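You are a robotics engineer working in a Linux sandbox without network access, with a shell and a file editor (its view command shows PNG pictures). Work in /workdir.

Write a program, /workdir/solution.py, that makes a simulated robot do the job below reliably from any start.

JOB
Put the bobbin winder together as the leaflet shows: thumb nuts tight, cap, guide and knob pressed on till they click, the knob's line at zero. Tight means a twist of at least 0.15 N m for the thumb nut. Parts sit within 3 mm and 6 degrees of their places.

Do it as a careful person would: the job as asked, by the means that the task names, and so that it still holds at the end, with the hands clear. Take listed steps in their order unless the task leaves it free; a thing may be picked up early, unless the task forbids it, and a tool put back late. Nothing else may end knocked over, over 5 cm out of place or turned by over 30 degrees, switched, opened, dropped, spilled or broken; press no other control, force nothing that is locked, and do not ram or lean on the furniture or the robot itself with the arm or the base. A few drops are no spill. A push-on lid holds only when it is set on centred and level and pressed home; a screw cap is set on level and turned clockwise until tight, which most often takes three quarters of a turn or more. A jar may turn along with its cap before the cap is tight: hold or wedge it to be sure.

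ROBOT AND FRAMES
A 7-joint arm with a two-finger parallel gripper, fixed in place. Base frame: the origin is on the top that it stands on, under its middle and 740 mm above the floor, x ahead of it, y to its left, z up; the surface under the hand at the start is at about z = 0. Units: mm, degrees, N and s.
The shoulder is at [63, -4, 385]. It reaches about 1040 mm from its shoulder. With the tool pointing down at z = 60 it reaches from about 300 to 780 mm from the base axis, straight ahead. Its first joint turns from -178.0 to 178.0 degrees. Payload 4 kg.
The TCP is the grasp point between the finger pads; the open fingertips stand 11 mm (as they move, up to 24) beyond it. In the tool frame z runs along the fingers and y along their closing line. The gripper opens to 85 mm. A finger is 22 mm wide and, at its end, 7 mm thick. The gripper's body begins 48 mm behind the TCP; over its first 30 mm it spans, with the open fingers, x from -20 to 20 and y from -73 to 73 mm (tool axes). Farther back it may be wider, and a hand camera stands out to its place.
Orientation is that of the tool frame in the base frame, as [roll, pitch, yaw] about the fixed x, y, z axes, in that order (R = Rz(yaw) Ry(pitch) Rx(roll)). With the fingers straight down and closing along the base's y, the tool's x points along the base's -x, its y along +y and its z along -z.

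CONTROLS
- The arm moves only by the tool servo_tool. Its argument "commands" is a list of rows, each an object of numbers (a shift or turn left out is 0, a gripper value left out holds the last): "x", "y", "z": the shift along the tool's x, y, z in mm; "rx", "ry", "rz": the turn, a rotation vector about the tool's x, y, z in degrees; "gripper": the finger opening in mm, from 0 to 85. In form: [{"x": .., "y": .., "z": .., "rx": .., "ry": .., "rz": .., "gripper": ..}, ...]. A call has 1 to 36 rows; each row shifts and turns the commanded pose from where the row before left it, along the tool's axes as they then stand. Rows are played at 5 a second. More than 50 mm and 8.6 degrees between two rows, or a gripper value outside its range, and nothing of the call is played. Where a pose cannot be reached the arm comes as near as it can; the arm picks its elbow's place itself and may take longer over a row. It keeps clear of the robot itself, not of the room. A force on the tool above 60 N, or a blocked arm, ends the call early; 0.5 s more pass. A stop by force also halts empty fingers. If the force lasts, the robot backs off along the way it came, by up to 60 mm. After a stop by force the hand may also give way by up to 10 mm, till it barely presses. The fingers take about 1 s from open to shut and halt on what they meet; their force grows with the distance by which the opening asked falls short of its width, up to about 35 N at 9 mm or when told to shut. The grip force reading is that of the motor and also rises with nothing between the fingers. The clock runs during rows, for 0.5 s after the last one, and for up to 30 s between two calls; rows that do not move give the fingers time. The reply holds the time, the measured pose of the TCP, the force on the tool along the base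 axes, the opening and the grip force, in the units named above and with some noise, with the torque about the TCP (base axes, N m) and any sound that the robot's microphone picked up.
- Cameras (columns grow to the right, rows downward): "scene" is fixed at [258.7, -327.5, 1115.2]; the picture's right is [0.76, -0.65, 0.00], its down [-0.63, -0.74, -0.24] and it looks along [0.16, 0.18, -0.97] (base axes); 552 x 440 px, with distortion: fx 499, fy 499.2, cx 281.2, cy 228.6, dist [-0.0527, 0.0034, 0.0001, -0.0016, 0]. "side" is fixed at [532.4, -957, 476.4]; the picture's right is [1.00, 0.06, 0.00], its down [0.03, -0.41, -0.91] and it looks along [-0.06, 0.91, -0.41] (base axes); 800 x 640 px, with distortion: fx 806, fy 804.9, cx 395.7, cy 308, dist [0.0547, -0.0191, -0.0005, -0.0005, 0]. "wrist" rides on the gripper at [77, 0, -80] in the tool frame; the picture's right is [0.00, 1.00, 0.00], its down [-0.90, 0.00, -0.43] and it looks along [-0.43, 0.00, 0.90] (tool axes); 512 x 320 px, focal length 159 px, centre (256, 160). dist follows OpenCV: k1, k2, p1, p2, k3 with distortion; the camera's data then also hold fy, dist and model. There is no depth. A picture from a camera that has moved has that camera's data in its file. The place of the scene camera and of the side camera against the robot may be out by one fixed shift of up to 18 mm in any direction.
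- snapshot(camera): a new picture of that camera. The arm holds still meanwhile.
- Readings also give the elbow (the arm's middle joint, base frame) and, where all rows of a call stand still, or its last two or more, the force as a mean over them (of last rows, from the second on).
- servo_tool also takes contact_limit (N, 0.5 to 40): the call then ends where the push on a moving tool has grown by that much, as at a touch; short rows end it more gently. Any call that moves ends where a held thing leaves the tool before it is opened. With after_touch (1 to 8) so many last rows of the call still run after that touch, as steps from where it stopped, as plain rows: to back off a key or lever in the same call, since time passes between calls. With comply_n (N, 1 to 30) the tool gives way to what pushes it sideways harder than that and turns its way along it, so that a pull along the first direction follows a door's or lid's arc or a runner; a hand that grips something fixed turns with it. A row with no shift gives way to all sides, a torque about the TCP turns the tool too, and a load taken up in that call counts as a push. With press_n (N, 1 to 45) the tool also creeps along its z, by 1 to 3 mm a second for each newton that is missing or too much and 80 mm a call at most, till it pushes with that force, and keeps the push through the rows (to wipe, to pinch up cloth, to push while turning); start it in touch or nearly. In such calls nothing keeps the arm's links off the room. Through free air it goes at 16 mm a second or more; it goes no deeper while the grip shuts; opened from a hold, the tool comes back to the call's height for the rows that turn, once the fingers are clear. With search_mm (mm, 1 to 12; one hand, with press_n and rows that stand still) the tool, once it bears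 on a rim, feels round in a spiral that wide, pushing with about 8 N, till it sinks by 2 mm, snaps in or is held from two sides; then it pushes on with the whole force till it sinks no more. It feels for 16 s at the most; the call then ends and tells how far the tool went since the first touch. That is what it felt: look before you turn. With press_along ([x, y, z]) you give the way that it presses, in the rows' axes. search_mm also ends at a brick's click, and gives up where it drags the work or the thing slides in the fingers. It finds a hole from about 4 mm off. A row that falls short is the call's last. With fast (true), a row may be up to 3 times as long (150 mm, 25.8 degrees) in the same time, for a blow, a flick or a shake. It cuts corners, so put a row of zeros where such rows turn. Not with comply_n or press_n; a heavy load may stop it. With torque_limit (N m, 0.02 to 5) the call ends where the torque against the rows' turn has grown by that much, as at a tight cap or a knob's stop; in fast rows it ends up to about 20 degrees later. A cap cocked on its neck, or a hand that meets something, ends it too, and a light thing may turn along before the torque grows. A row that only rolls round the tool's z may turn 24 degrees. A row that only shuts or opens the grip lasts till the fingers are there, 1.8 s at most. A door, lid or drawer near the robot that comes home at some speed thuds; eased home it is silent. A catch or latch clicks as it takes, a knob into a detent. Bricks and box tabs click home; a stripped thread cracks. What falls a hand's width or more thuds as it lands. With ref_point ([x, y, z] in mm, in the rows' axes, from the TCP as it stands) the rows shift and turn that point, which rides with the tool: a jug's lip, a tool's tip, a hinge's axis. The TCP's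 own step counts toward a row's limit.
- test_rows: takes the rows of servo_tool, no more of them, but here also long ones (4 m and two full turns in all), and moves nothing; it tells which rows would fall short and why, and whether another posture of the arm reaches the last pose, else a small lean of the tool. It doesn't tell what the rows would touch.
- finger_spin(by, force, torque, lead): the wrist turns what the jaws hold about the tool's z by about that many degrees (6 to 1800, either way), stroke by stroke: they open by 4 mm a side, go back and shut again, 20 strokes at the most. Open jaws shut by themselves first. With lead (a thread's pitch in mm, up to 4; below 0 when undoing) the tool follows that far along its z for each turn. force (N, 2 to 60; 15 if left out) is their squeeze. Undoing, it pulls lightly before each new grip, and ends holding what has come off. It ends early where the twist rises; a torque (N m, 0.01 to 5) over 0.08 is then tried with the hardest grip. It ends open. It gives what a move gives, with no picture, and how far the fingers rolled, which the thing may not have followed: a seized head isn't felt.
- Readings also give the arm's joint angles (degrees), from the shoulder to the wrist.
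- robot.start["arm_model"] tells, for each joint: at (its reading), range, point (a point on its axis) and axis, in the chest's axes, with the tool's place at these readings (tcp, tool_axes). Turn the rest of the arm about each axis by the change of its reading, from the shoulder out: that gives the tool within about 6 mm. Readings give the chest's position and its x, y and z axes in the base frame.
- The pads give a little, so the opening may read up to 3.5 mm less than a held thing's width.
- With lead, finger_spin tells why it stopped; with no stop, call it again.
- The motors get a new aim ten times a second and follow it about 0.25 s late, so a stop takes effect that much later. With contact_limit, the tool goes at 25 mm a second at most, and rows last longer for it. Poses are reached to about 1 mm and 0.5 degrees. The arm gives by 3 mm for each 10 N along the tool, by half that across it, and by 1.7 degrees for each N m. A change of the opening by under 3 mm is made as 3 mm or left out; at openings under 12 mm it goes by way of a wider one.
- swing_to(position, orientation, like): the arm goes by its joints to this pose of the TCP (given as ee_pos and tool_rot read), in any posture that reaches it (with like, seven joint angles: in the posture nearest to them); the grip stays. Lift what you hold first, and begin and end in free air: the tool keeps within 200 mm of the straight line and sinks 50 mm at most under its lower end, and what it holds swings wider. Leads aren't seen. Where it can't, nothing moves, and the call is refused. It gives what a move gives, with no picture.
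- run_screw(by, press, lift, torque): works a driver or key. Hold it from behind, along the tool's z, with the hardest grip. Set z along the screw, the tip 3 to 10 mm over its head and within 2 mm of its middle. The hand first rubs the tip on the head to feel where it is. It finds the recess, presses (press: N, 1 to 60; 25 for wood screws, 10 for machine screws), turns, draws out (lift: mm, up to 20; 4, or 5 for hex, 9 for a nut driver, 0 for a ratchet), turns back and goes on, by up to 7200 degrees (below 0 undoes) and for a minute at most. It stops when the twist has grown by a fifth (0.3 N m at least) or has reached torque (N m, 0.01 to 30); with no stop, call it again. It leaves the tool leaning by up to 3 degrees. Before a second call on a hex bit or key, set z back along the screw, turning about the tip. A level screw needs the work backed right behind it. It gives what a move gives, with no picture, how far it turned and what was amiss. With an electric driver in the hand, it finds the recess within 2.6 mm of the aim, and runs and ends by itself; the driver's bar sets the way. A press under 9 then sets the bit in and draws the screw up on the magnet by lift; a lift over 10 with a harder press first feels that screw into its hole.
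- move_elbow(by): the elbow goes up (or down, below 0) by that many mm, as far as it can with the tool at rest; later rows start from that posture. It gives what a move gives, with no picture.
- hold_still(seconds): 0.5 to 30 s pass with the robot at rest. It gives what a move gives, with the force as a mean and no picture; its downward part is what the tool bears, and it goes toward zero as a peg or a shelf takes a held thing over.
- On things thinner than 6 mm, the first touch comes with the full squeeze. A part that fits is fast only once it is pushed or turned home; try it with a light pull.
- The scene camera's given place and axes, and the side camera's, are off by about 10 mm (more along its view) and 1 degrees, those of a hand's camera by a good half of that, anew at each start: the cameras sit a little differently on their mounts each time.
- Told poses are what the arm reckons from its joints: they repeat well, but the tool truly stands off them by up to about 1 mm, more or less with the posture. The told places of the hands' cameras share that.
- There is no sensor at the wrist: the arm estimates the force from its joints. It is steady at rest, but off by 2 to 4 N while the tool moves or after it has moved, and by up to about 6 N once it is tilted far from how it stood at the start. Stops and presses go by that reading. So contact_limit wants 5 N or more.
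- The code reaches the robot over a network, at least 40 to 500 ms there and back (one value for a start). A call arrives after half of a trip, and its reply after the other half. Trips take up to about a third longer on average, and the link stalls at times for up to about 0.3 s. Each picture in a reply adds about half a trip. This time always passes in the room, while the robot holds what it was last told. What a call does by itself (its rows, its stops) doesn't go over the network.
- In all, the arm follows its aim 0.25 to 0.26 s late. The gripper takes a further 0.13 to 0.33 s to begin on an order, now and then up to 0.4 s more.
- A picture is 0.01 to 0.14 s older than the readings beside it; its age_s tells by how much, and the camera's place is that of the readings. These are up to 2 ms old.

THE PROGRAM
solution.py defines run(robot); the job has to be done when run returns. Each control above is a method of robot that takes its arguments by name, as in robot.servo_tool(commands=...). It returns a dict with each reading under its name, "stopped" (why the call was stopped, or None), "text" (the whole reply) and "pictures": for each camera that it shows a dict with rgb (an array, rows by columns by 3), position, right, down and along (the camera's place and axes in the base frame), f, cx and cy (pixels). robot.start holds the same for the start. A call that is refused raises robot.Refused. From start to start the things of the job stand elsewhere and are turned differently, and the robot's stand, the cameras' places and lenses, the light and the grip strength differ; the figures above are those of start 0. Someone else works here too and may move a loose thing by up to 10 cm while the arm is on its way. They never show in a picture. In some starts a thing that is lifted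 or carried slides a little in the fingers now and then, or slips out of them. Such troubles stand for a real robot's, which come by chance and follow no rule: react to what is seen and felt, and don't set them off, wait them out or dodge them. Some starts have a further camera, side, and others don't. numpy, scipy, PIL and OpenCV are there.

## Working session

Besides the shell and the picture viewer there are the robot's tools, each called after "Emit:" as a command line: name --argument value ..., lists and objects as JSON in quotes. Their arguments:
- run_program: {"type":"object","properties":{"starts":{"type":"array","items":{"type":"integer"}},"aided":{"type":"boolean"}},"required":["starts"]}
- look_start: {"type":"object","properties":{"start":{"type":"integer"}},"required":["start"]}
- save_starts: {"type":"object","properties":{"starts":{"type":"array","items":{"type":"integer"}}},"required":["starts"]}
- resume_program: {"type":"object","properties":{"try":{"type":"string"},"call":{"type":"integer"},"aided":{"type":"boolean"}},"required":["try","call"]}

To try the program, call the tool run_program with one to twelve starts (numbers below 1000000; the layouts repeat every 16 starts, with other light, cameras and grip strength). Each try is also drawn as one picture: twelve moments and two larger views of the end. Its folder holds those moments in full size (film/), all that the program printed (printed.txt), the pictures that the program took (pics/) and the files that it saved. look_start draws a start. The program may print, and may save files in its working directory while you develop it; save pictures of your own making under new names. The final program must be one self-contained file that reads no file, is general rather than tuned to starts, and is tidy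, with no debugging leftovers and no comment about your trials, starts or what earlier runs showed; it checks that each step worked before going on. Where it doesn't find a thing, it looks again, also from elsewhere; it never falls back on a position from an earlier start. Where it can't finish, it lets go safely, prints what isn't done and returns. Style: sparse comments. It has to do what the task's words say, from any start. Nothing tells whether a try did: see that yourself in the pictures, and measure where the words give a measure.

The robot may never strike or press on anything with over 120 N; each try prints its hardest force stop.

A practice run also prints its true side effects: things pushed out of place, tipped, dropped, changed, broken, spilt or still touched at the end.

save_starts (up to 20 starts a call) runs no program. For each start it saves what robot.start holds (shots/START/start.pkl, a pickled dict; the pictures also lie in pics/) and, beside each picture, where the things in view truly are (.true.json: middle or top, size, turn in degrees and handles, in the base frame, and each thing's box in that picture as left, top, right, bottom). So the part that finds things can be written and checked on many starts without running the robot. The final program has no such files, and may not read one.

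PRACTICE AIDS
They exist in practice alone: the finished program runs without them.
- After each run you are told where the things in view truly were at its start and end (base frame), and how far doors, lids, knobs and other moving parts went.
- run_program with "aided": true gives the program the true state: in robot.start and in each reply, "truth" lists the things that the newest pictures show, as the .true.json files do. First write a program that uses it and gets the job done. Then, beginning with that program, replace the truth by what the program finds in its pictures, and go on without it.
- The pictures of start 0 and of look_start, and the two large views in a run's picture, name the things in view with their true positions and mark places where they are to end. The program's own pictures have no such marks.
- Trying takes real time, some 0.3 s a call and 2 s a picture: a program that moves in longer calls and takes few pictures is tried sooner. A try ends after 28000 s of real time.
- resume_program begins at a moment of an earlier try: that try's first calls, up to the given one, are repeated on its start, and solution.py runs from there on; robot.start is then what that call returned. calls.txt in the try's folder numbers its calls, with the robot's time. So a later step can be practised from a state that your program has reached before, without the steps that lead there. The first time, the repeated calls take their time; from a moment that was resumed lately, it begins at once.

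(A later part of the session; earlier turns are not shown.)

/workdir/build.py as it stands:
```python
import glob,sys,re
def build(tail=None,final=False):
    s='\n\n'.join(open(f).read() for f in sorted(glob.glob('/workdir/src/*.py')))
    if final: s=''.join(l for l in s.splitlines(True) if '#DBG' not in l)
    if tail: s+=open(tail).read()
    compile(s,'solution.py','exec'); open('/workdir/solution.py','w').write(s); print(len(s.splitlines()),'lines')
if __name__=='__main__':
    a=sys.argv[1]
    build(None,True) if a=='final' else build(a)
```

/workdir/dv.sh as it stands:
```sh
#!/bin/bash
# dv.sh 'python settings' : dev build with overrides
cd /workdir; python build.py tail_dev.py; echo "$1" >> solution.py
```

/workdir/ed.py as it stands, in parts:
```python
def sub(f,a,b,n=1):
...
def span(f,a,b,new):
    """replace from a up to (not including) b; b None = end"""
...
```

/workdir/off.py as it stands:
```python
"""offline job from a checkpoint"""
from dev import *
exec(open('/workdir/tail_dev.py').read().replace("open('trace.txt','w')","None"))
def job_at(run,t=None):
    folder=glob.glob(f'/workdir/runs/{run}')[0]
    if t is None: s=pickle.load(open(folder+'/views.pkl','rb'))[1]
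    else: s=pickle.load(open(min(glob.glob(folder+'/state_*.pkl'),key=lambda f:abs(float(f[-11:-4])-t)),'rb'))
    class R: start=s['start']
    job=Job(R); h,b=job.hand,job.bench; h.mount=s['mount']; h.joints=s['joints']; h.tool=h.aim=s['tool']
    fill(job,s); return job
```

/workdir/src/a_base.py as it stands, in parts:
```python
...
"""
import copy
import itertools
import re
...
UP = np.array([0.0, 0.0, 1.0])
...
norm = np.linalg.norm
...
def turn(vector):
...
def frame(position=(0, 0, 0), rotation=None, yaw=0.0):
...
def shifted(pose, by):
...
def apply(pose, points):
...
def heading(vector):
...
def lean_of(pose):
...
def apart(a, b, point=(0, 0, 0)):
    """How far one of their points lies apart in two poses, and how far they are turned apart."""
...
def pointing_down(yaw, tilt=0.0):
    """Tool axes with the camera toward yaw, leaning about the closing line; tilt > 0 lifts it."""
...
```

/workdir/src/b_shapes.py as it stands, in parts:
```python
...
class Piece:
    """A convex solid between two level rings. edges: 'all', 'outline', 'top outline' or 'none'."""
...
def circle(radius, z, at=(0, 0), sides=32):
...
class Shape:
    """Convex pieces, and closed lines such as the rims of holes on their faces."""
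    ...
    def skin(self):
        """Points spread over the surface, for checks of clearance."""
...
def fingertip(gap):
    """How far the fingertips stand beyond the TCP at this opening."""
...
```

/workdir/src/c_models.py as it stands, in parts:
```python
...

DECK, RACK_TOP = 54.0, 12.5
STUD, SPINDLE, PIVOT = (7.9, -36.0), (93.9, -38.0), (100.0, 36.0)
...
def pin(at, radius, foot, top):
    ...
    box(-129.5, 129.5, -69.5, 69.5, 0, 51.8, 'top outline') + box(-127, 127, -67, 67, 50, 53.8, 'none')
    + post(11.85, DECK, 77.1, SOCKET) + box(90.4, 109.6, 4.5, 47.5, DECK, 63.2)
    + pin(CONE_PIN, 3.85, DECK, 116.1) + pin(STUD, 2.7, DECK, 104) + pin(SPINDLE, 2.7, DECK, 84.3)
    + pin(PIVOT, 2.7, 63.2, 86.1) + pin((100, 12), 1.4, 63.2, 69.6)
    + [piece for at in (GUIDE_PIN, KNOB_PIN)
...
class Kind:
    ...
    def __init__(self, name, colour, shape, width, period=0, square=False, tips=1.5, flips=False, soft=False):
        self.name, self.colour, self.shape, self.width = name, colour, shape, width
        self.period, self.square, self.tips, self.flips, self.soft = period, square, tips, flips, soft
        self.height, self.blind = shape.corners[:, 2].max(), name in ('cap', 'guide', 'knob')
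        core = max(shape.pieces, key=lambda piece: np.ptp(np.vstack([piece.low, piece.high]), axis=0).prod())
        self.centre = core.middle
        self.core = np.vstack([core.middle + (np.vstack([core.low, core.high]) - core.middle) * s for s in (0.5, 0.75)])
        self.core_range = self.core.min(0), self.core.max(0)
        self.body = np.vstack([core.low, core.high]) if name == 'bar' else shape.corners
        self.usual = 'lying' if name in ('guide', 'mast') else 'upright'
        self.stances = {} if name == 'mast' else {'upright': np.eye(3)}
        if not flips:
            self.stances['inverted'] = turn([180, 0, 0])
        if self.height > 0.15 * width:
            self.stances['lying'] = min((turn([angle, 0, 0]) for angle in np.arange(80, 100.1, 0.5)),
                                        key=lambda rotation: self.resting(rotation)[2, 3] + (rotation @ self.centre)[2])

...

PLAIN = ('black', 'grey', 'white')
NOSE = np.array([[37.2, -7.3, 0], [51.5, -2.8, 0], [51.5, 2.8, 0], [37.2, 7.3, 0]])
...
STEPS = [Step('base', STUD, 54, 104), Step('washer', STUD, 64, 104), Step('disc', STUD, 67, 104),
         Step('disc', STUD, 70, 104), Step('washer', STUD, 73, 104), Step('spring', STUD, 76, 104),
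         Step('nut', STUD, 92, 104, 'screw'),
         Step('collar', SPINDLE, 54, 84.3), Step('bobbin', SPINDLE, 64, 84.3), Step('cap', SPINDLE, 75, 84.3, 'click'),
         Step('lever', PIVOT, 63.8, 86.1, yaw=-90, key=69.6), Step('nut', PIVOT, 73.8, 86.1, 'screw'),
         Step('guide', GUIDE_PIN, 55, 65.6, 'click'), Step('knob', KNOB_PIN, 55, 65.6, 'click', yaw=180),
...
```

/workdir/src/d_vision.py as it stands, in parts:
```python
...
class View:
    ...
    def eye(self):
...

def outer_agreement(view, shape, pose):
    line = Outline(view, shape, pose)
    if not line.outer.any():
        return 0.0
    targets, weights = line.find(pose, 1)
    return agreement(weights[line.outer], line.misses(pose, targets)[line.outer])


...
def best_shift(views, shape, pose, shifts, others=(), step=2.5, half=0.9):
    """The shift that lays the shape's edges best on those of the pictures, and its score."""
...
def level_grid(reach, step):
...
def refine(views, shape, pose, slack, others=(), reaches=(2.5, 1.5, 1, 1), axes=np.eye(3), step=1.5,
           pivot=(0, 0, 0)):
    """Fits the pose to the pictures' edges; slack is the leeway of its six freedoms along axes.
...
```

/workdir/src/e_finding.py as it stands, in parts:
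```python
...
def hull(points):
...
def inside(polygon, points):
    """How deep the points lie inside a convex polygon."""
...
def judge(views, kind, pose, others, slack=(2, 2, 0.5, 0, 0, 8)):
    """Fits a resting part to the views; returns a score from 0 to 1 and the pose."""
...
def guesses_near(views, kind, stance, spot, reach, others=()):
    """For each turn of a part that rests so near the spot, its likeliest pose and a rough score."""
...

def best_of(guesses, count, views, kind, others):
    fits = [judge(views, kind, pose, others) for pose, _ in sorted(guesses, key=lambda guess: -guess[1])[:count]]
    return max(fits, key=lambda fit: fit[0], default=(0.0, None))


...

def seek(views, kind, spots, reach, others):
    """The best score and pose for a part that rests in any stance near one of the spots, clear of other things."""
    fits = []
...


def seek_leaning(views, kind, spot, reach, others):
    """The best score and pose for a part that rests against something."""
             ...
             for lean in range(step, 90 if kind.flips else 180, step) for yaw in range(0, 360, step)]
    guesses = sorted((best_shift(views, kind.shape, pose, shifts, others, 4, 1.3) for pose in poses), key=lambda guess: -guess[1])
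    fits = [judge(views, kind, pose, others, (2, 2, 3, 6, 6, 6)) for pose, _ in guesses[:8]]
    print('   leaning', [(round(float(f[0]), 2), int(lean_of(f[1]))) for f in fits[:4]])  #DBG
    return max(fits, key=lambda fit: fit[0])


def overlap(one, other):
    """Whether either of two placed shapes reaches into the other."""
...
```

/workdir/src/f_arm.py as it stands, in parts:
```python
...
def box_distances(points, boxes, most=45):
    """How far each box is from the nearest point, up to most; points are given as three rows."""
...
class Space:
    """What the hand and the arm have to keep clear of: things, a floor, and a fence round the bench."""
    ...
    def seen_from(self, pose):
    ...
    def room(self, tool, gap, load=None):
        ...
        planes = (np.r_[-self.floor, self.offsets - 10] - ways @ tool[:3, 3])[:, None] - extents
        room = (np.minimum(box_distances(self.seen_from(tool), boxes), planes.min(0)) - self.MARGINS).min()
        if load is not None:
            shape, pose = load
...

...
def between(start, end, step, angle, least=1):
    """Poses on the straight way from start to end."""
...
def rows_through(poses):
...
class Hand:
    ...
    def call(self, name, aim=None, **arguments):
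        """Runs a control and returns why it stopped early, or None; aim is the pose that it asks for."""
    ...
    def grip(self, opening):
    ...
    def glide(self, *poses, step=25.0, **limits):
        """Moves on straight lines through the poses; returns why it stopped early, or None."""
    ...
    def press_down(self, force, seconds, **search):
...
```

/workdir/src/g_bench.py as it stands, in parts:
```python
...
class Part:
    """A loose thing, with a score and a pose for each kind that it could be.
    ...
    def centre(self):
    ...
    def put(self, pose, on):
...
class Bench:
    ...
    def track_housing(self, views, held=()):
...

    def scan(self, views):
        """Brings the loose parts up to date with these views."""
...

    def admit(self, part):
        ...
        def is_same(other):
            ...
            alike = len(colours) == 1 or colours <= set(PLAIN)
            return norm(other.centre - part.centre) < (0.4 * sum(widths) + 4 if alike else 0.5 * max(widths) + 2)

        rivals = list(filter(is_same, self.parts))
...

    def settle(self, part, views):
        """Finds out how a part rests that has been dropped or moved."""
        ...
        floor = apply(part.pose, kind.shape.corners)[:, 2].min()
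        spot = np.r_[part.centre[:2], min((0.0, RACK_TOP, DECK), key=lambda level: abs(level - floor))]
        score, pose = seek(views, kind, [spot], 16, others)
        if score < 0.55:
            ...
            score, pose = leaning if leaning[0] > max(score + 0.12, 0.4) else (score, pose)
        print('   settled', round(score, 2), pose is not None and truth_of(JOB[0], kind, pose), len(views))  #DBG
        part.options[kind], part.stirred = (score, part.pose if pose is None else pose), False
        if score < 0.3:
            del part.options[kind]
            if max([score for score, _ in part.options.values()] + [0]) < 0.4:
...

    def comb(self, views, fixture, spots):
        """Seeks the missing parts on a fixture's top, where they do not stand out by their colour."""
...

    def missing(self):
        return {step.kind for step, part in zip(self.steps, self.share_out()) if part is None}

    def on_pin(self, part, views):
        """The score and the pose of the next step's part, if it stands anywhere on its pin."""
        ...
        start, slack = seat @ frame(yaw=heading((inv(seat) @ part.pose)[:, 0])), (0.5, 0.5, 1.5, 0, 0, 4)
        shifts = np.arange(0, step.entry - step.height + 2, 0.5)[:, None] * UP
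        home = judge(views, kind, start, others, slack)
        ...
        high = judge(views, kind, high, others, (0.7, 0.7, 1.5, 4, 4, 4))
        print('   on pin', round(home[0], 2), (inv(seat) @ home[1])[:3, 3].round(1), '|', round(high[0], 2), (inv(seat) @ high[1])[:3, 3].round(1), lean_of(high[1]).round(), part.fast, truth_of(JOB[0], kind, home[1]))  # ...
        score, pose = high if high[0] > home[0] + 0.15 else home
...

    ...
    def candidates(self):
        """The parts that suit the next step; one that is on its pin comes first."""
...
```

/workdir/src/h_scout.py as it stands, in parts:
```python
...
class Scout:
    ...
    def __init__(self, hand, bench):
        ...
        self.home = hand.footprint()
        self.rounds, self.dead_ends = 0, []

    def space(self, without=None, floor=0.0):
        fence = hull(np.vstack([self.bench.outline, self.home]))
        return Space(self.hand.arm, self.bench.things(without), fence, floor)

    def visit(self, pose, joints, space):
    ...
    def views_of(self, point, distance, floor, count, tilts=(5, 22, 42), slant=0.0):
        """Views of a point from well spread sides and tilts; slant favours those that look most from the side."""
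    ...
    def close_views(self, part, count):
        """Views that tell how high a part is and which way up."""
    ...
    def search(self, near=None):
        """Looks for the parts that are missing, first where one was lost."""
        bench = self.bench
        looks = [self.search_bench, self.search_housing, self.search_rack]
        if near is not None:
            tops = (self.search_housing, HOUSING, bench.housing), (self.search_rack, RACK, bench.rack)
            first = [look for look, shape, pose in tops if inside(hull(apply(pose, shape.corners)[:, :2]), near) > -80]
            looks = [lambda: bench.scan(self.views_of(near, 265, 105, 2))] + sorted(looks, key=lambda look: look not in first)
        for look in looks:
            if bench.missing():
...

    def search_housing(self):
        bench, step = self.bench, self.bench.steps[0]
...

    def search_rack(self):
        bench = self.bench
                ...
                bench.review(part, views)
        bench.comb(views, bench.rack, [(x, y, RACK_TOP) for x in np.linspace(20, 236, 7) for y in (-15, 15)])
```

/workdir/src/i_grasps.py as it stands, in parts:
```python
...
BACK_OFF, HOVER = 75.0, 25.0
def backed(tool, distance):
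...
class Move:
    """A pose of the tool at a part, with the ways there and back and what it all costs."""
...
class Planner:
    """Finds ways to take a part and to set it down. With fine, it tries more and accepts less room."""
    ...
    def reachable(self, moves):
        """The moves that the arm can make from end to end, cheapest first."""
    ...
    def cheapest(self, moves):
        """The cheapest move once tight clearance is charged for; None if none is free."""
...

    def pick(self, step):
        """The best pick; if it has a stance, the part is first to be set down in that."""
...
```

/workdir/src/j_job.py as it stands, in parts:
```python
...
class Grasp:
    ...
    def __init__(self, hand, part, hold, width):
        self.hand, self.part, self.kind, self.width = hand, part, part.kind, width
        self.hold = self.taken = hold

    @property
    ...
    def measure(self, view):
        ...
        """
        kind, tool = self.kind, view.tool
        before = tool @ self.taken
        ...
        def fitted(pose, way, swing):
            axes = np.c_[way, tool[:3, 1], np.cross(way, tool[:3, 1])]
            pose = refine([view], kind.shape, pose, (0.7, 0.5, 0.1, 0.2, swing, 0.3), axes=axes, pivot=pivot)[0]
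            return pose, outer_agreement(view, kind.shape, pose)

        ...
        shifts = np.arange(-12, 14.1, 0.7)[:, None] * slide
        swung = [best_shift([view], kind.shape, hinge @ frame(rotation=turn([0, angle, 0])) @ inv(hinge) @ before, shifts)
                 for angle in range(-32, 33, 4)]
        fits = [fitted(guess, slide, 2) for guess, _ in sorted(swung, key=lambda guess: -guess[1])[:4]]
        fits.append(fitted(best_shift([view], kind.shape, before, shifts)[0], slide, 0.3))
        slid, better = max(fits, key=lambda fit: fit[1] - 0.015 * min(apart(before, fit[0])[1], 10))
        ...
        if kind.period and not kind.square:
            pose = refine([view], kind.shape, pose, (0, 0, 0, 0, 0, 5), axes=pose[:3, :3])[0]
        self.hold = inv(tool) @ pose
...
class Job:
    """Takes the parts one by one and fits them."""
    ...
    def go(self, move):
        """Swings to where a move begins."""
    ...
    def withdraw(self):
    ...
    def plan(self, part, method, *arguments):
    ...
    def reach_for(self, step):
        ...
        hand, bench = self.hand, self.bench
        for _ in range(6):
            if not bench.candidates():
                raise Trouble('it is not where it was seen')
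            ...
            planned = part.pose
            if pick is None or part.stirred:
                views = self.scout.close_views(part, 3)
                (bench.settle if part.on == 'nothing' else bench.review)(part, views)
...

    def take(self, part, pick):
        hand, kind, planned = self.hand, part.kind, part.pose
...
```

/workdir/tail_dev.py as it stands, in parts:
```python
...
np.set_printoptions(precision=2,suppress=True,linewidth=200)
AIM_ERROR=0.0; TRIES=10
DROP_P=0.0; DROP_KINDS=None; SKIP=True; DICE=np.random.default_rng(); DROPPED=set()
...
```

View /workdir/v/show.png

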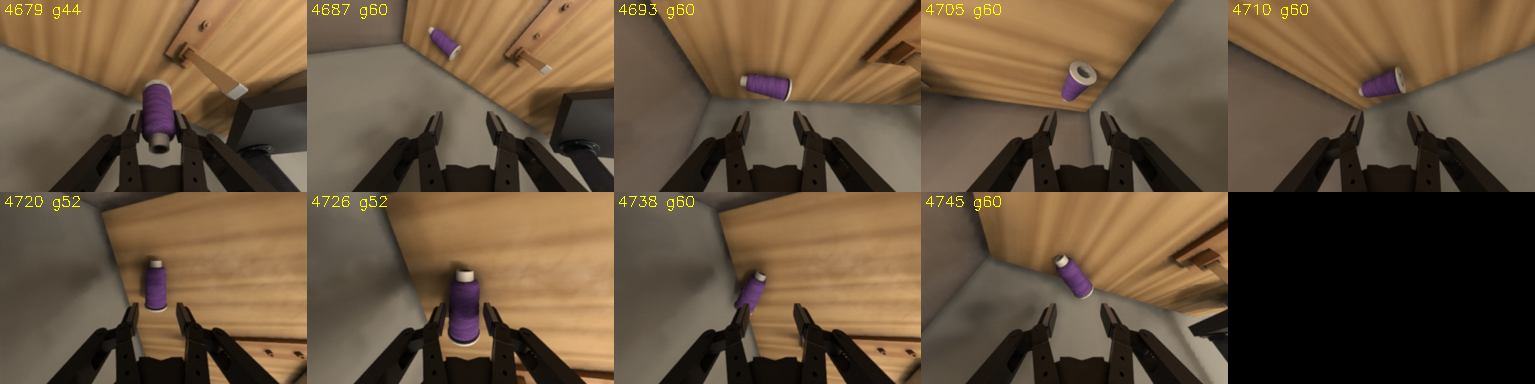

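```bash
cd /workdir && cp -r src src_old5 && cat ed.py && cat > e5.py <<'EOF'
from ed import *
sub('f',"""        room = (np.minimum(box_distances(self.seen_from(tool), boxes), planes.min(0)) - self.MARGINS).min()
""","""        distances = np.minimum(box_distances(self.seen_from(tool), boxes), planes.min(0))
        room = (distances - np.where(distances > 0, self.MARGINS, 10)).min()
""")
sub('c',"""PLAIN = ('black',""","""SQUEEZED_PAD = Shape([Piece(circle(26, 0) * [1, 0.86, 1], circle(26, 9) * [1, 0.86, 1], True, 'all')],
                     [circle(4.7, 9) * [1, 0.86, 1]])
PLAIN = ('black',""")
sub('c',"self.stances = {} if name == 'mast' else {'upright': np.eye(3)}","self.stances = {'upright': np.eye(3)}")
sub('j',"""        self.hold = self.taken = hold
""","""        self.shape = part.kind.shape
        if part.kind.soft and width > 0.8 * part.kind.width:
            self.shape, hold = SQUEEZED_PAD, hold @ frame(yaw=heading(hold[1]) - 90)
        self.hold = self.taken = hold
""")
sub('j',"kind, tool = self.kind, view.tool","kind, shape, tool = self.kind, self.shape, view.tool")
sub('j',"pose = refine([view], kind.shape, pose, (0.7, 0.5","pose = refine([view], shape, pose, (0.7, 0.5")
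sub('j',"outer_agreement(view, kind.shape, pose)","outer_agreement(view, shape, pose)")
sub('j',"best_shift([view], kind.shape, hinge","best_shift([view], shape, hinge")
sub('j',"best_shift([view], kind.shape, before","best_shift([view], shape, before")
sub('j',"pose = refine([view], kind.shape, pose, (0, 0, 0, 0, 0, 5)","pose = refine([view], shape, pose, (0, 0, 0, 0, 0, 5)")
span('g',"        shifts = np.arange(0, step.entry","        print('   on pin'","""        heights = np.array_split(np.arange(0, step.entry - step.height + 2, 0.5)[:, None] * UP, 2)
        home = judge(views, kind, start, others, slack)
        leans = level_grid(45, 9) if kind.height < 0.4 * kind.width else level_grid(15, 7)
        cocked = [start @ frame(rotation=turn(lean)) for lean in leans]
        high = max((best_of([best_shift(views, kind.shape, pose, shifts, others) for pose in cocked], 2, views, kind,
                            others, (0.7, 0.7, 1.5, 4, 4, 4)) for shifts in heights), key=lambda fit: fit[0])
""")
sub('e',"""def best_of(guesses, count, views, kind, others):
    fits = [judge(views, kind, pose, others) for pose, _ in sorted(guesses, key=lambda guess: -guess[1])[:count]]
""","""def best_of(guesses, count, views, kind, others, *slack):
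    fits = [judge(views, kind, pose, others, *slack) for pose, _ in sorted(guesses, key=lambda guess: -guess[1])[:count]]
""")
sub('e',"""    fits = [judge(views, kind, pose, others, (2, 2, 3, 6, 6, 6)) for pose, _ in guesses[:8]]
    print('   leaning', [(round(float(f[0]), 2), int(lean_of(f[1]))) for f in fits[:4]])  #DBG
    return max(fits, key=lambda fit: fit[0])
""","""    fit = best_of(guesses, 8, views, kind, others, (2, 2, 3, 6, 6, 6))
    print('   leaning', round(float(fit[0]), 2), int(lean_of(fit[1])))  #DBG
    return fit
""")
sub('e',"guesses = sorted((best_shift(views, kind.shape, pose, shifts, others, 4, 1.3) for pose in poses), key=lambda guess: -guess[1])","guesses = [best_shift(views, kind.shape, pose, shifts, others, 4, 1.3) for pose in poses]")
sub('g',"""            return norm(other.centre - part.centre) < (0.4 * sum(widths) + 4 if alike else 0.5 * max(widths) + 2)
""","""            if alike and other.on == 'nothing' and overlap((other.kind.shape, other.pose), (part.kind.shape, part.pose)):
                return True
            return norm(other.centre - part.centre) < (0.4 * sum(widths) + 4 if alike else 0.5 * max(widths) + 2)
""")
sub('h',"""        fence = hull(np.vstack([self.bench.outline, self.home]))
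        return Space(self.hand.arm, self.bench.things(without), fence, floor)
""","""        bench = self.bench
        things = bench.things(without)
        # A part that is lost may have fallen on to its pin.
        if bench.surveyed and not bench.candidates():
            things.append((bench.steps[0].kind.shape, bench.housing @ bench.steps[0].seat))
        return Space(self.hand.arm, things, hull(np.vstack([bench.outline, self.home])), floor)
""")
span('g',"    def comb(self","    def missing","")
sub('g',"min((0.0, RACK_TOP, DECK), key","min((0.0, RACK_TOP, DECK, BLOCK), key")
sub('c',"DECK, RACK_TOP = 54.0, 12.5","DECK, BLOCK, RACK_TOP = 54.0, 63.2, 12.5")
sub('c',"DECK, 63.2)","DECK, BLOCK)"); sub('c',"2.7, 63.2,","2.7, BLOCK,"); sub('c',"1.4, 63.2,","1.4, BLOCK,")
span('h',"    def search_housing","    def search_rack","""    def comb(self, views, spots):
        \"\"\"Seeks the missing parts on a fixture's top, where they do not stand out by their colour.\"\"\"
        bench = self.bench
        for kind in bench.missing():
            fits = sorted((seek(views, kind, spot, 25, bench.things()) for spot in spots), key=lambda fit: -fit[0])
            hints = (Part({kind: fit}) for fit in fits if fit[0] > 0.28)
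            fresh = (part for part in hints if all(norm(part.centre - place) > 10 for place in self.mirages))
            for part in itertools.islice(fresh, 2):
                print('   hint', kind.name, round(part.score, 2), part.centre.round())  #DBG
                self.mirages.append(part.centre)
                bench.parts.append(part)
                bench.settle(part, self.close_views(part, 3), 0.45)
                if part in bench.parts:
                    self.mirages.clear()
                    break

    def search_housing(self):
        bench, step = self.bench, self.bench.steps[0]
        views = self.views_of(apply(bench.housing, DECK * UP), 230, 130, 4)
        bench.track_housing(views)
        bench.scan(views)
        if step.kind in bench.missing():
            part = Part({step.kind: (0, bench.housing @ step.seat)}, 'pin')
            part.options[step.kind] = bench.on_pin(part, self.close_views(part, 2))
            bench.parts += [part] * bool(part.score > 0.45)
        spots = [(x, y, DECK) for x in np.linspace(-108, 108, 7) for y in (-52, -17, 17, 52)] + [(100, 22, BLOCK)]
        self.comb(views, apply(bench.housing, spots))

""")
sub('h',"        bench.comb(views, bench.rack, [(x, y, RACK_TOP) for x in np.linspace(20, 236, 7) for y in (-15, 15)])","        self.comb(views, apply(bench.rack, [(x, y, RACK_TOP) for x in np.linspace(20, 236, 7) for y in (-15, 15)]))")
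sub('h',"self.rounds, self.dead_ends = 0, []","self.rounds, self.dead_ends, self.mirages = 0, [], []")
sub('g',"def settle(self, part, views):","def settle(self, part, views, least=0.3):")
sub('g',"        if score < 0.3:\n            del","        if score < least:\n            del")
sub('g',"seek(views, kind, [spot], 16, others)","seek(views, kind, spot, 16, others)")
sub('g',"        print('   settled', round(score, 2),","        print('   settled', round(score, 2), pose is not None and (apply(pose, kind.centre).round(), lean_of(pose).round()),")
span('e',"def seek(views","def seek_leaning",'''def seek(views, kind, spot, reach, others):
    """The best score and pose for a part that rests in any stance near the spot, clear of other things."""
    fits = []
    for stance in kind.stances:
        guesses = sorted(guesses_near(views, kind, stance, spot, reach, others), key=lambda guess: -guess[1])
        free = (guess for guess in guesses if not any(overlap((kind.shape, guess[0]), other) for other in others))
        fits.append(best_of(itertools.islice(free, 3), 3, views, kind, others))
    return max(fits, key=lambda fit: fit[0])


''')
EOF
python e5.py && grep -n "def on_pin" -A18 src/g_bench.py | cut -c1-130
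```

```text
def sub(f,a,b,n=1):
    f='/workdir/'+f if f.endswith('.py') else __import__('glob').glob(f'/workdir/src/{f}*')[0]
    s=open(f).read(); assert s.count(a)>=1,(f,a); open(f,'w').write(s.replace(a,b) if n==0 else s.replace(a,b,n))
def span(f,a,b,new):
    """replace from a up to (not including) b; b None = end"""
    f='/workdir/'+f if f.endswith('.py') else __import__('glob').glob(f'/workdir/src/{f}*')[0]
    s=open(f).read(); i=s.index(a); j=len(s) if b is None else s.index(b,i+1); open(f,'w').write(s[:i]+new+s[j:])
193:    def on_pin(self, part, views):
194-        """The score and the pose of the next step's part, if it stands anywhere on its pin."""
195-        step, others = self.steps[0], self.things(part)
196-        kind, seat = step.kind, self.housing @ step.seat
197-        start, slack = seat @ frame(yaw=heading((inv(seat) @ part.pose)[:, 0])), (0.5, 0.5, 1.5, 0, 0, 4)
198-        heights = np.array_split(np.arange(0, step.entry - step.height + 2, 0.5)[:, None] * UP, 2)
199-        home = judge(views, kind, start, others, slack)
200-        leans = level_grid(45, 9) if kind.height < 0.4 * kind.width else level_grid(15, 7)
201-        cocked = [start @ frame(rotation=turn(lean)) for lean in leans]
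202-        high = max((best_of([best_shift(views, kind.shape, pose, shifts, others) for pose in cocked], 2, views, kind,
203-                            others, (0.7, 0.7, 1.5, 4, 4, 4)) for shifts in heights), key=lambda fit: fit[0])
204-        print('   on pin', round(home[0], 2), (inv(seat) @ home[1])[:3, 3].round(1), '|', round(high[0], 2), (inv(seat) @ high
205-        score, pose = high if high[0] > home[0] + 0.15 else home
206-        # A fit that reaches below the seat is that of the part's twin underneath.
207-        twin = self.mounted and self.mounted[-1][0] is kind and apply(inv(seat) @ pose, kind.body)[:, 2].min() < -1.5
208-        return 0.0 if twin else score, pose
209-
210-    def share_out(self):
211-        """The part for each of the steps still to do, or None where there is none."""
```

```bash
cd /workdir && cat > e6.py <<'EOF'
from ed import *
sub('a',"import copy\n","import collections\nimport copy\n")
sub('h',"self.rounds, self.dead_ends, self.mirages = 0, [], []","self.rounds, self.dead_ends, self.mirages = 0, [], collections.deque(maxlen=6)")
sub('g',"    def scan(self, views):",'''    def open_side(self, part, foot):
        """The level direction in which a part has the most room."""
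        body = apply(part.pose, part.kind.shape.corners)
        taken = np.vstack([apply(pose, shape.skin()) for shape, pose in self.things(part)])
        tree = cKDTree(taken[taken[:, 2] > body[:, 2].min() + 3, :2])

        def merit(shift):
            room = min(tree.query((body + shift)[:, :2])[0].min(), inside(self.outline, body + shift).min(), 60)
            return room - 0.15 * abs(norm(part.centre + shift - foot) - 470)

        return max(circle(1, 0), key=lambda way: sum(merit(length * way) for length in (10, 25, 50)))

    def scan(self, views):''')
sub('i',"    def pick(self, step):",'''    def drag(self):
        """A way to draw the part into the open with the shut fingers on its top, or None."""
        part, moves = self.part, []
        top = np.r_[part.centre[:2], 2 * part.centre[2] - apply(part.pose, self.kind.body)[:, 2].min()]
        way = 40 * self.scout.bench.open_side(part, self.arm.foot)
        for yaw, tilt, lean in itertools.product(range(0, 360, 20), (0, 20, -20, 40), (0, 20, -20)):
            rotation = pointing_down(yaw, tilt) @ turn([lean, 0, 0])
            tip = rotation @ [11 * np.sign(-tilt), 7 * np.sign(lean), fingertip(0)]
            move = Move(frame(top - tip, rotation), part.pose, 0, 0.02 * (abs(tilt) + abs(lean)), 0)
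            end = shifted(move.tool, way)
            move.there = [backed(move.tool, BACK_OFF), move.tool], 0, self.without_part
            move.back = [move.tool, end, backed(end, BACK_OFF)], 0, self.without_part
            moves.append(move)
        return self.cheapest(self.reachable(moves))

    def pick(self, step):''')
sub('j',"""        for _ in range(6):
            if not bench.candidates():""","""        for attempt in range(6):
            if not bench.candidates():""")
sub('j',"""            if pick is None or part.stirred:
""","""            if pick is None and attempt and part.on == 'nothing' and not part.stirred:
                self.draw_out(part)
            if pick is None or part.stirred:
""")
sub('j',"    def take(self, part, pick):",'''    def draw_out(self, part):
        """Drags a part away from what keeps the fingers from it."""
        hand, move = self.hand, self.plan(part, Planner.drag)
        print('   drag', move and (move.back[0][1] - move.tool)[:3, 3].round(), move and move.tool[2, :3].round(2))  #DBG
        if move is None:
            return
        hand.grip(0)
        self.go(move)
        start, end, clear = move.back[0]
        self.way_out, self.opening, part.stirred = [move.there[0][0]], 0, True
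        hand.glide(backed(start, 8), step=5, contact_limit=8)
        if apart(hand.tool, start)[0] < 10:
            hand.glide(start, step=1.5, contact_limit=6)
            hand.press_down(7, 0.6)
            rows = rows_through([start, *between(start, end, 3, 6)])
            hand.call('servo_tool', commands=rows, press_n=7, press_along=(-start[2, :3]).tolist())
            part.put(shifted(part.pose, 0.8 * (end - start)[:3, 3]), 'nothing')
            self.way_out = [shifted(hand.tool, 8 * UP), clear]
        self.withdraw()
        hand.grip(60)

    def take(self, part, pick):''')
EOF
python e6.py && cat > t38.py <<'EOF'
from off import *
import time
for run,t,name in (('022_start0',None,'bar'),('022_start4',5315,'cone'),('022_start9',3336,'knob')):
    job=job_at(run,t); JOB[:]=[job]; b=job.bench
    k,pose=[m for m in b.mounted if m[0].name==name][-1]; b.mounted=[m for m in b.mounted if m[1] is not pose]
    part=Part({k:(0.8,b.housing@pose)}); b.parts.append(part); b.steps=[s for s in STEPS if s.kind is k][:1]
    t0=time.time(); p=job.plan(part,Planner.pick,b.steps[0]); t1=time.time(); m=job.plan(part,Planner.drag)
    print(name,part.centre,lean_of(part.pose),'pick',p and (p.cost,p.tool[2,:3]),'drag',m and (m.cost,m.tool[2,:3],(m.back[0][1]-m.tool)[:3,3],apply(m.tool,[0,0,fingertip(0)])),round(t1-t0),round(time.time()-t1))
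EOF
OMP_NUM_THREADS=1 timeout 500 python t38.py
```

```text
bar [600.29 -60.35  13.15] 0.0 pick (np.float64(2.903349352077311), array([ 0.  ,  0.28, -0.96])) drag (np.float64(2.9075551400967273e-09), array([ 0.,  0., -1.]), array([ 36.96, -15.31,   0.  ]), array([600.29, -60.35,  26.45])) 1 0
cone [261.1  534.8   22.29] 95.0 pick None drag (np.float64(1.2330211611159065), array([ 0.64,  0.  , -0.77]), array([ 22.22, -33.26,   0.  ]), array([254.65, 540.22,  52.33])) 0 0
knob [88.14 82.11  8.03] 8.537736462515939e-07 pick None drag None 2 0
```

```bash
cd /workdir && ls runs/022_start4/state_* | sed 's/.*state_//' | tr '\n' ' ' | cut -c1-700; cat ck.py; python ck.py 022_start4 4790; ./dv.sh 'DROP_P=0.0; STOP=1'; grep -n "while job.bench.steps" tail_dev.py
```

```text
00216.9.pkl 00265.5.pkl 00498.9.pkl 00542.0.pkl 00584.4.pkl 00810.6.pkl 00997.2.pkl 01202.2.pkl 01422.3.pkl 01610.6.pkl 01804.0.pkl 01805.2.pkl 01806.4.pkl 01807.6.pkl 01808.8.pkl 01814.4.pkl 01871.1.pkl 02116.8.pkl 02348.5.pkl 02554.0.pkl 02793.6.pkl 03024.3.pkl 03232.5.pkl 03233.7.pkl 03234.8.pkl 03240.6.pkl 03343.1.pkl 03413.8.pkl 03479.5.pkl 03548.8.pkl 03704.1.pkl 03900.6.pkl 03970.8.pkl 04176.1.pkl 04215.4.pkl 04294.2.pkl 04329.6.pkl 04366.2.pkl 04403.8.pkl 04455.2.pkl 04525.8.pkl 04573.1.pkl 04596.8.pkl 04657.4.pkl 04688.9.pkl 04740.1.pkl 04955.4.pkl 05151.1.pkl 05315.0.pkl 05402.3.pkl 05587.8.pkl 05790.6.pkl 06002.5.pkl 
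"""ck.py RUN t: call number of the checkpoint nearest t"""
import sys,glob,re
run,t=sys.argv[1],float(sys.argv[2])
T=min((float(f[-11:-4]) for f in glob.glob(f'/workdir/runs/{run}/state_*.pkl')),key=lambda a:abs(a-t))
open('/workdir/resume.txt','w').write(run)
L=[l for l in open(f'/workdir/runs/{run}/calls.txt') if 'hold_still' in l]
f=lambda l:float(re.search(r'(\d+\.?\d*) s',l)[1])
print(T,min(L,key=lambda l:abs(f(l)-T)).strip()[:80])
4740.1 2296 4740.1 s hold_still
2378 lines
59:    while job.bench.steps:
```

```bash
cd /workdir && cat >> tail_dev.py <<'EOF'
DRAG_P=0.0; DRAGGED=set()
_reach=Job.reach_for
def reach_for(self,step):
    n=len(self.bench.steps); c=self.bench.candidates()
    if c and c[0].on=='nothing' and n in {len(STEPS)-d for d in DROPPED} and n not in DRAGGED and DICE.random()<DRAG_P:
        DRAGGED.add(n); part=c[0]; self.bench.settle(part,self.scout.close_views(part,3))
        if part in self.bench.parts: print('   DRAGTEST',part.kind.name,part.centre.round(),lean_of(part.pose).round()); self.draw_out(part)
    return _reach(self,step)
Job.reach_for=reach_for
EOF
sed -i 's/^AIM_ERROR=0.0; TRIES=10/AIM_ERROR=0.0; TRIES=14/' tail_dev.py; ./dv.sh 'DROP_P=0.15; DRAG_P=0.4'
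```

```text
2387 lines
```

Emit:
run_program --starts '[11,13,14,15,22,25]' --aided true

```text
start 11: the program ran to its end; ended at 2652 s after 1394 calls; force stops 0; side effects: bw felt1 on the floor; picture: runs/023_start11/film.png
truly, at the start (base frame, mm): winder housing middle [451.0, 55.0, 58.0], turned -59.0 degrees; tension base middle [268.0, 140.0, 5.0], turned 76.0 degrees; felt washer middle [232.0, 299.0, 26.0], turned -48.0 degrees; tension disc middle [192.0, 344.0, 26.0], turned -48.0 degrees; tension disc middle [272.0, 254.0, 26.0], turned -48.0 degrees; felt washer middle [312.0, 210.0, 26.0], turned -48.0 degrees; tension spring middle [10.0, 436.0, 8.0], turned 128.0 degrees; stop lever middle [336.0, -148.0, 5.0], turned -175.0 degrees; drive collar middle [571.0, -245.0, 5.0], turned 3.0 degrees; empty bobbin middle [413.0, -206.0, 6.0], turned 35.0 degrees; felt pad middle [166.0, -85.0, 5.0], turned 150.0 degrees; cone holder middle [297.0, 344.0, 21.0], turned -139.0 degrees; quilting thread cone middle [7.0, 269.0, 50.0], turned -23.0 degrees; square mast middle [159.0, 381.0, 89.0], turned -48.0 degrees; eyelet bar middle [710.0, -42.0, 14.0], turned -12.0 degrees; thumb nut middle [158.0, 222.0, 7.0], turned -20.0 degrees
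truly, at the end (base frame, mm): winder housing middle [451.0, 55.0, 58.0], turned -59.0 degrees; tension base middle [425.0, 29.0, 59.0], turned 46.0 degrees; felt washer middle [424.0, 29.0, 65.0], turned -104.0 degrees; tension disc middle [425.0, 29.0, 71.0], turned -43.0 degrees; tension disc middle [424.0, 29.0, 68.0], turned -104.0 degrees; felt washer middle [184.0, 87.0, -738.0], turned 80.0 degrees; tension spring middle [10.0, 436.0, 8.0], turned 128.0 degrees; stop lever middle [516.0, -22.0, 69.0], turned -149.0 degrees; drive collar middle [467.0, -46.0, 59.0], turned 36.0 degrees; empty bobbin middle [467.0, -45.0, 70.0], turned 67.0 degrees; felt pad middle [430.0, 150.0, 59.0], turned 172.0 degrees; cone holder middle [430.0, 150.0, 84.0], turned -34.0 degrees; quilting thread cone middle [430.0, 150.0, 113.0], turned -52.0 degrees; square mast middle [464.0, 95.0, 129.0], turned 31.0 degrees; eyelet bar middle [464.0, 95.0, 198.0], turned -59.0 degrees; thumb nut middle [534.0, -12.0, 81.0], turned -100.0 degrees
END washer it was not found
left 0 cpu 100

start 13: the program ran to its end; ended at 2161 s after 1113 calls; force stops 0; side effects: none; picture: runs/023_start13/film.png
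truly, at the start (base frame, mm): winder housing middle [177.0, -438.0, 58.0], turned 8.0 degrees; tension base middle [561.0, -40.0, 5.0], turned -108.0 degrees; felt washer middle [375.0, 34.0, 26.0], turned -88.0 degrees; tension disc middle [373.0, 94.0, 26.0], turned -88.0 degrees; tension disc middle [377.0, -25.0, 26.0], turned -88.0 degrees; felt washer middle [379.0, -85.0, 26.0], turned -88.0 degrees; tension spring middle [79.0, -317.0, 8.0], turned -160.0 degrees; stop lever middle [222.0, -560.0, 5.0], turned -165.0 degrees; drive collar middle [321.0, -255.0, 5.0], turned -82.0 degrees; empty bobbin middle [145.0, -580.0, 6.0], turned -130.0 degrees; felt pad middle [248.0, -245.0, 5.0], turned 125.0 degrees; cone holder middle [266.0, 207.0, 21.0], turned 56.0 degrees; quilting thread cone middle [456.0, 163.0, 50.0], turned -176.0 degrees; square mast middle [371.0, 144.0, 89.0], turned -88.0 degrees; eyelet bar middle [431.0, -526.0, 14.0], turned 94.0 degrees; thumb nut middle [403.0, -185.0, 7.0], turned 34.0 degrees
truly, at the end (base frame, mm): winder housing middle [177.0, -438.0, 58.0], turned 8.0 degrees; tension base middle [190.0, -472.0, 59.0], turned -130.0 degrees; felt washer middle [190.0, -472.0, 74.0], turned -35.0 degrees; tension disc middle [190.0, -473.0, 71.0], turned -127.0 degrees; tension disc middle [190.0, -472.0, 68.0], turned -172.0 degrees; felt washer middle [190.0, -472.0, 65.0], turned -156.0 degrees; tension spring middle [190.0, -472.0, 84.0], turned 31.0 degrees; stop lever middle [274.0, -408.0, 69.0], turned -82.0 degrees; drive collar middle [276.0, -462.0, 59.0], turned -105.0 degrees; empty bobbin middle [276.0, -462.0, 70.0], turned 162.0 degrees; felt pad middle [81.0, -419.0, 59.0], turned 36.0 degrees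; cone holder middle [81.0, -419.0, 84.0], turned 51.0 degrees; quilting thread cone middle [82.0, -420.0, 113.0], turned 28.0 degrees; square mast middle [146.0, -410.0, 129.0], turned -172.0 degrees; eyelet bar middle [146.0, -410.0, 198.0], turned -171.0 degrees; thumb nut middle [271.0, -387.0, 81.0], turned -25.0 degrees
left 0 cpu 94

start 14: the program ran to its end; ended at 1773 s after 970 calls; force stops 0; side effects: none; picture: runs/023_start14/film.png
truly, at the start (base frame, mm): winder housing middle [520.0, -115.0, 58.0], turned 125.0 degrees; tension base middle [186.0, 164.0, 5.0], turned 138.0 degrees; felt washer middle [322.0, 223.0, 26.0], turned -45.0 degrees; tension disc middle [279.0, 265.0, 26.0], turned -45.0 degrees; tension disc middle [364.0, 180.0, 26.0], turned -45.0 degrees; felt washer middle [407.0, 138.0, 26.0], turned -45.0 degrees; tension spring middle [205.0, 238.0, 8.0], turned 69.0 degrees; stop lever middle [351.0, -212.0, 5.0], turned 81.0 degrees; drive collar middle [336.0, -126.0, 5.0], turned -148.0 degrees; empty bobbin middle [458.0, -304.0, 6.0], turned -90.0 degrees; felt pad middle [377.0, 304.0, 5.0], turned -84.0 degrees; cone holder middle [344.0, 1.0, 21.0], turned -177.0 degrees; quilting thread cone middle [464.0, 357.0, 50.0], turned -113.0 degrees; square mast middle [244.0, 301.0, 89.0], turned -45.0 degrees; eyelet bar middle [768.0, -256.0, 14.0], turned -40.0 degrees; thumb nut middle [224.0, 3.0, 7.0], turned 52.0 degrees
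truly, at the end (base frame, mm): winder housing middle [520.0, -115.0, 58.0], turned 125.0 degrees; tension base middle [545.0, -87.0, 59.0], turned -57.0 degrees; felt washer middle [322.0, 223.0, 26.0], turned -45.0 degrees; tension disc middle [545.0, -87.0, 69.0], turned -59.0 degrees; tension disc middle [609.0, 4.0, 2.0], turned -152.0 degrees; felt washer middle [545.0, -87.0, 66.0], turned -73.0 degrees; tension spring middle [205.0, 238.0, 8.0], turned 69.0 degrees; stop lever middle [450.0, -41.0, 69.0], turned 35.0 degrees; drive collar middle [497.0, -16.0, 59.0], turned -112.0 degrees; empty bobbin middle [497.0, -16.0, 70.0], turned 5.0 degrees; felt pad middle [546.0, -209.0, 59.0], turned -117.0 degrees; cone holder middle [546.0, -209.0, 84.0], turned -178.0 degrees; quilting thread cone middle [546.0, -210.0, 113.0], turned 67.0 degrees; square mast middle [509.0, -156.0, 129.0], turned -145.0 degrees; eyelet bar middle [509.0, -156.0, 198.0], turned -56.0 degrees; thumb nut middle [433.0, -53.0, 81.0], turned 8.0 degrees
END disc it does not go home
left 0 cpu 86

start 15: the program ran to its end; ended at 2755 s after 1239 calls; force stops 0; side effects: none; picture: runs/023_start15/film.png
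truly, at the start (base frame, mm): winder housing middle [156.0, -243.0, 58.0], turned -178.0 degrees; tension base middle [340.0, -305.0, 5.0], turned 85.0 degrees; felt washer middle [368.0, 62.0, 26.0], turned -89.0 degrees; tension disc middle [368.0, 122.0, 26.0], turned -89.0 degrees; tension disc middle [369.0, 2.0, 26.0], turned -89.0 degrees; felt washer middle [370.0, -58.0, 26.0], turned -89.0 degrees; tension spring middle [466.0, -38.0, 8.0], turned 87.0 degrees; stop lever middle [382.0, -455.0, 5.0], turned 59.0 degrees; drive collar middle [216.0, -409.0, 5.0], turned 28.0 degrees; empty bobbin middle [40.0, -479.0, 6.0], turned 52.0 degrees; felt pad middle [360.0, -200.0, 5.0], turned 115.0 degrees; cone holder middle [219.0, -103.0, 21.0], turned -27.0 degrees; quilting thread cone middle [277.0, 130.0, 50.0], turned -93.0 degrees; square mast middle [367.0, 172.0, 89.0], turned -89.0 degrees; eyelet bar middle [401.0, -663.0, 14.0], turned -18.0 degrees; thumb nut middle [285.0, -49.0, 7.0], turned 88.0 degrees
truly, at the end (base frame, mm): winder housing middle [156.0, -244.0, 58.0], turned -178.0 degrees; tension base middle [147.0, -209.0, 59.0], turned 60.0 degrees; felt washer middle [368.0, 59.0, 26.0], turned -89.0 degrees; tension disc middle [146.0, -208.0, 69.0], turned -118.0 degrees; tension disc middle [359.0, -56.0, 24.0], turned 96.0 degrees; felt washer middle [147.0, -208.0, 66.0], turned -148.0 degrees; tension spring middle [466.0, -38.0, 8.0], turned 87.0 degrees; stop lever middle [57.0, -263.0, 69.0], turned 92.0 degrees; drive collar middle [60.0, -210.0, 59.0], turned 16.0 degrees; empty bobbin middle [60.0, -210.0, 70.0], turned 54.0 degrees; felt pad middle [249.0, -273.0, 59.0], turned 123.0 degrees; cone holder middle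 [249.0, -272.0, 84.0], turned -70.0 degrees; quilting thread cone middle [249.0, -273.0, 113.0], turned -105.0 degrees; square mast middle [184.0, -275.0, 129.0], turned 92.0 degrees; eyelet bar middle [184.0, -274.0, 198.0], turned 2.0 degrees; thumb nut middle [57.0, -283.0, 81.0], turned 3.0 degrees
END disc the part cannot be fitted as it is held
left 0 cpu 179

start 22: the program ran to its end; ended at 3131 s after 1652 calls; force stops 0; side effects: none; picture: runs/023_start22/film.png
truly, at the start (base frame, mm): winder housing middle [613.0, -87.0, 58.0], turned 127.0 degrees; tension base middle [324.0, 316.0, 5.0], turned -138.0 degrees; felt washer middle [286.0, 258.0, 26.0], turned -45.0 degrees; tension disc middle [244.0, 301.0, 26.0], turned -45.0 degrees; tension disc middle [329.0, 216.0, 26.0], turned -45.0 degrees; felt washer middle [371.0, 173.0, 26.0], turned -45.0 degrees; tension spring middle [137.0, 257.0, 8.0], turned -86.0 degrees; stop lever middle [423.0, -332.0, 5.0], turned -80.0 degrees; drive collar middle [536.0, 91.0, 5.0], turned -37.0 degrees; empty bobbin middle [440.0, -270.0, 6.0], turned -113.0 degrees; felt pad middle [372.0, 68.0, 5.0], turned -143.0 degrees; cone holder middle [203.0, 5.0, 21.0], turned -163.0 degrees; quilting thread cone middle [63.0, 284.0, 50.0], turned 76.0 degrees; square mast middle [208.0, 336.0, 89.0], turned -45.0 degrees; eyelet bar middle [699.0, -437.0, 14.0], turned -121.0 degrees; thumb nut middle [290.0, 22.0, 7.0], turned 59.0 degrees
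truly, at the end (base frame, mm): winder housing middle [613.0, -88.0, 58.0], turned 127.0 degrees; tension base middle [637.0, -60.0, 59.0], turned -48.0 degrees; felt washer middle [286.0, 258.0, 26.0], turned -45.0 degrees; tension disc middle [575.0, -51.0, 56.0], turned -52.0 degrees; tension disc middle [637.0, -59.0, 69.0], turned -98.0 degrees; felt washer middle [637.0, -59.0, 66.0], turned -84.0 degrees; tension spring middle [137.0, 257.0, 8.0], turned -86.0 degrees; stop lever middle [541.0, -17.0, 69.0], turned 36.0 degrees; drive collar middle [586.0, 10.0, 59.0], turned 45.0 degrees; empty bobbin middle [587.0, 11.0, 70.0], turned 132.0 degrees; felt pad middle [588.0, -192.0, 26.0], turned 125.0 degrees; cone holder middle [203.0, 5.0, 21.0], turned -163.0 degrees; quilting thread cone middle [63.0, 284.0, 50.0], turned 76.0 degrees; square mast middle [603.0, -129.0, 129.0], turned 127.0 degrees; eyelet bar middle [604.0, -129.0, 198.0], turned 127.0 degrees; thumb nut middle [290.0, 22.0, 7.0], turned 59.0 degrees
END disc it does not go home
END pad it does not go home
left 0 cpu 185

start 25: the program ran to its end; ended at 2313 s after 1090 calls; force stops 0; side effects: none; picture: runs/023_start25/film.png
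truly, at the start (base frame, mm): winder housing middle [414.0, -39.0, 58.0], turned -45.0 degrees; tension base middle [513.0, 45.0, 5.0], turned 130.0 degrees; felt washer middle [289.0, 266.0, 26.0], turned -46.0 degrees; tension disc middle [247.0, 309.0, 26.0], turned -46.0 degrees; tension disc middle [331.0, 223.0, 26.0], turned -46.0 degrees; felt washer middle [373.0, 180.0, 26.0], turned -46.0 degrees; tension spring middle [224.0, -106.0, 8.0], turned 36.0 degrees; stop lever middle [308.0, -172.0, 5.0], turned 160.0 degrees; drive collar middle [603.0, -50.0, 5.0], turned 133.0 degrees; empty bobbin middle [499.0, -198.0, 6.0], turned -128.0 degrees; felt pad middle [397.0, 302.0, 5.0], turned 148.0 degrees; cone holder middle [286.0, 114.0, 21.0], turned -157.0 degrees; quilting thread cone middle [173.0, 255.0, 50.0], turned -21.0 degrees; square mast middle [213.0, 345.0, 89.0], turned -46.0 degrees; eyelet bar middle [769.0, -310.0, 14.0], turned 66.0 degrees; thumb nut middle [201.0, -47.0, 7.0], turned -170.0 degrees
truly, at the end (base frame, mm): winder housing middle [414.0, -39.0, 58.0], turned -45.0 degrees; tension base middle [394.0, -70.0, 59.0], turned 116.0 degrees; felt washer middle [394.0, -70.0, 74.0], turned -106.0 degrees; tension disc middle [394.0, -70.0, 71.0], turned -60.0 degrees; tension disc middle [394.0, -70.0, 68.0], turned -108.0 degrees; felt washer middle [394.0, -69.0, 65.0], turned -94.0 degrees; tension spring middle [394.0, -70.0, 84.0], turned 51.0 degrees; stop lever middle [496.0, -99.0, 69.0], turned -135.0 degrees; drive collar middle [453.0, -132.0, 59.0], turned -151.0 degrees; empty bobbin middle [453.0, -132.0, 70.0], turned 112.0 degrees; felt pad middle [371.0, 49.0, 59.0], turned -179.0 degrees; cone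 holder middle [372.0, 49.0, 84.0], turned -173.0 degrees; quilting thread cone middle [371.0, 49.0, 113.0], turned -57.0 degrees; square mast middle [417.0, 3.0, 129.0], turned -45.0 degrees; eyelet bar middle [417.0, 3.0, 198.0], turned -45.0 degrees; thumb nut middle [510.0, -84.0, 81.0], turned 74.0 degrees
left 0 cpu 87
```

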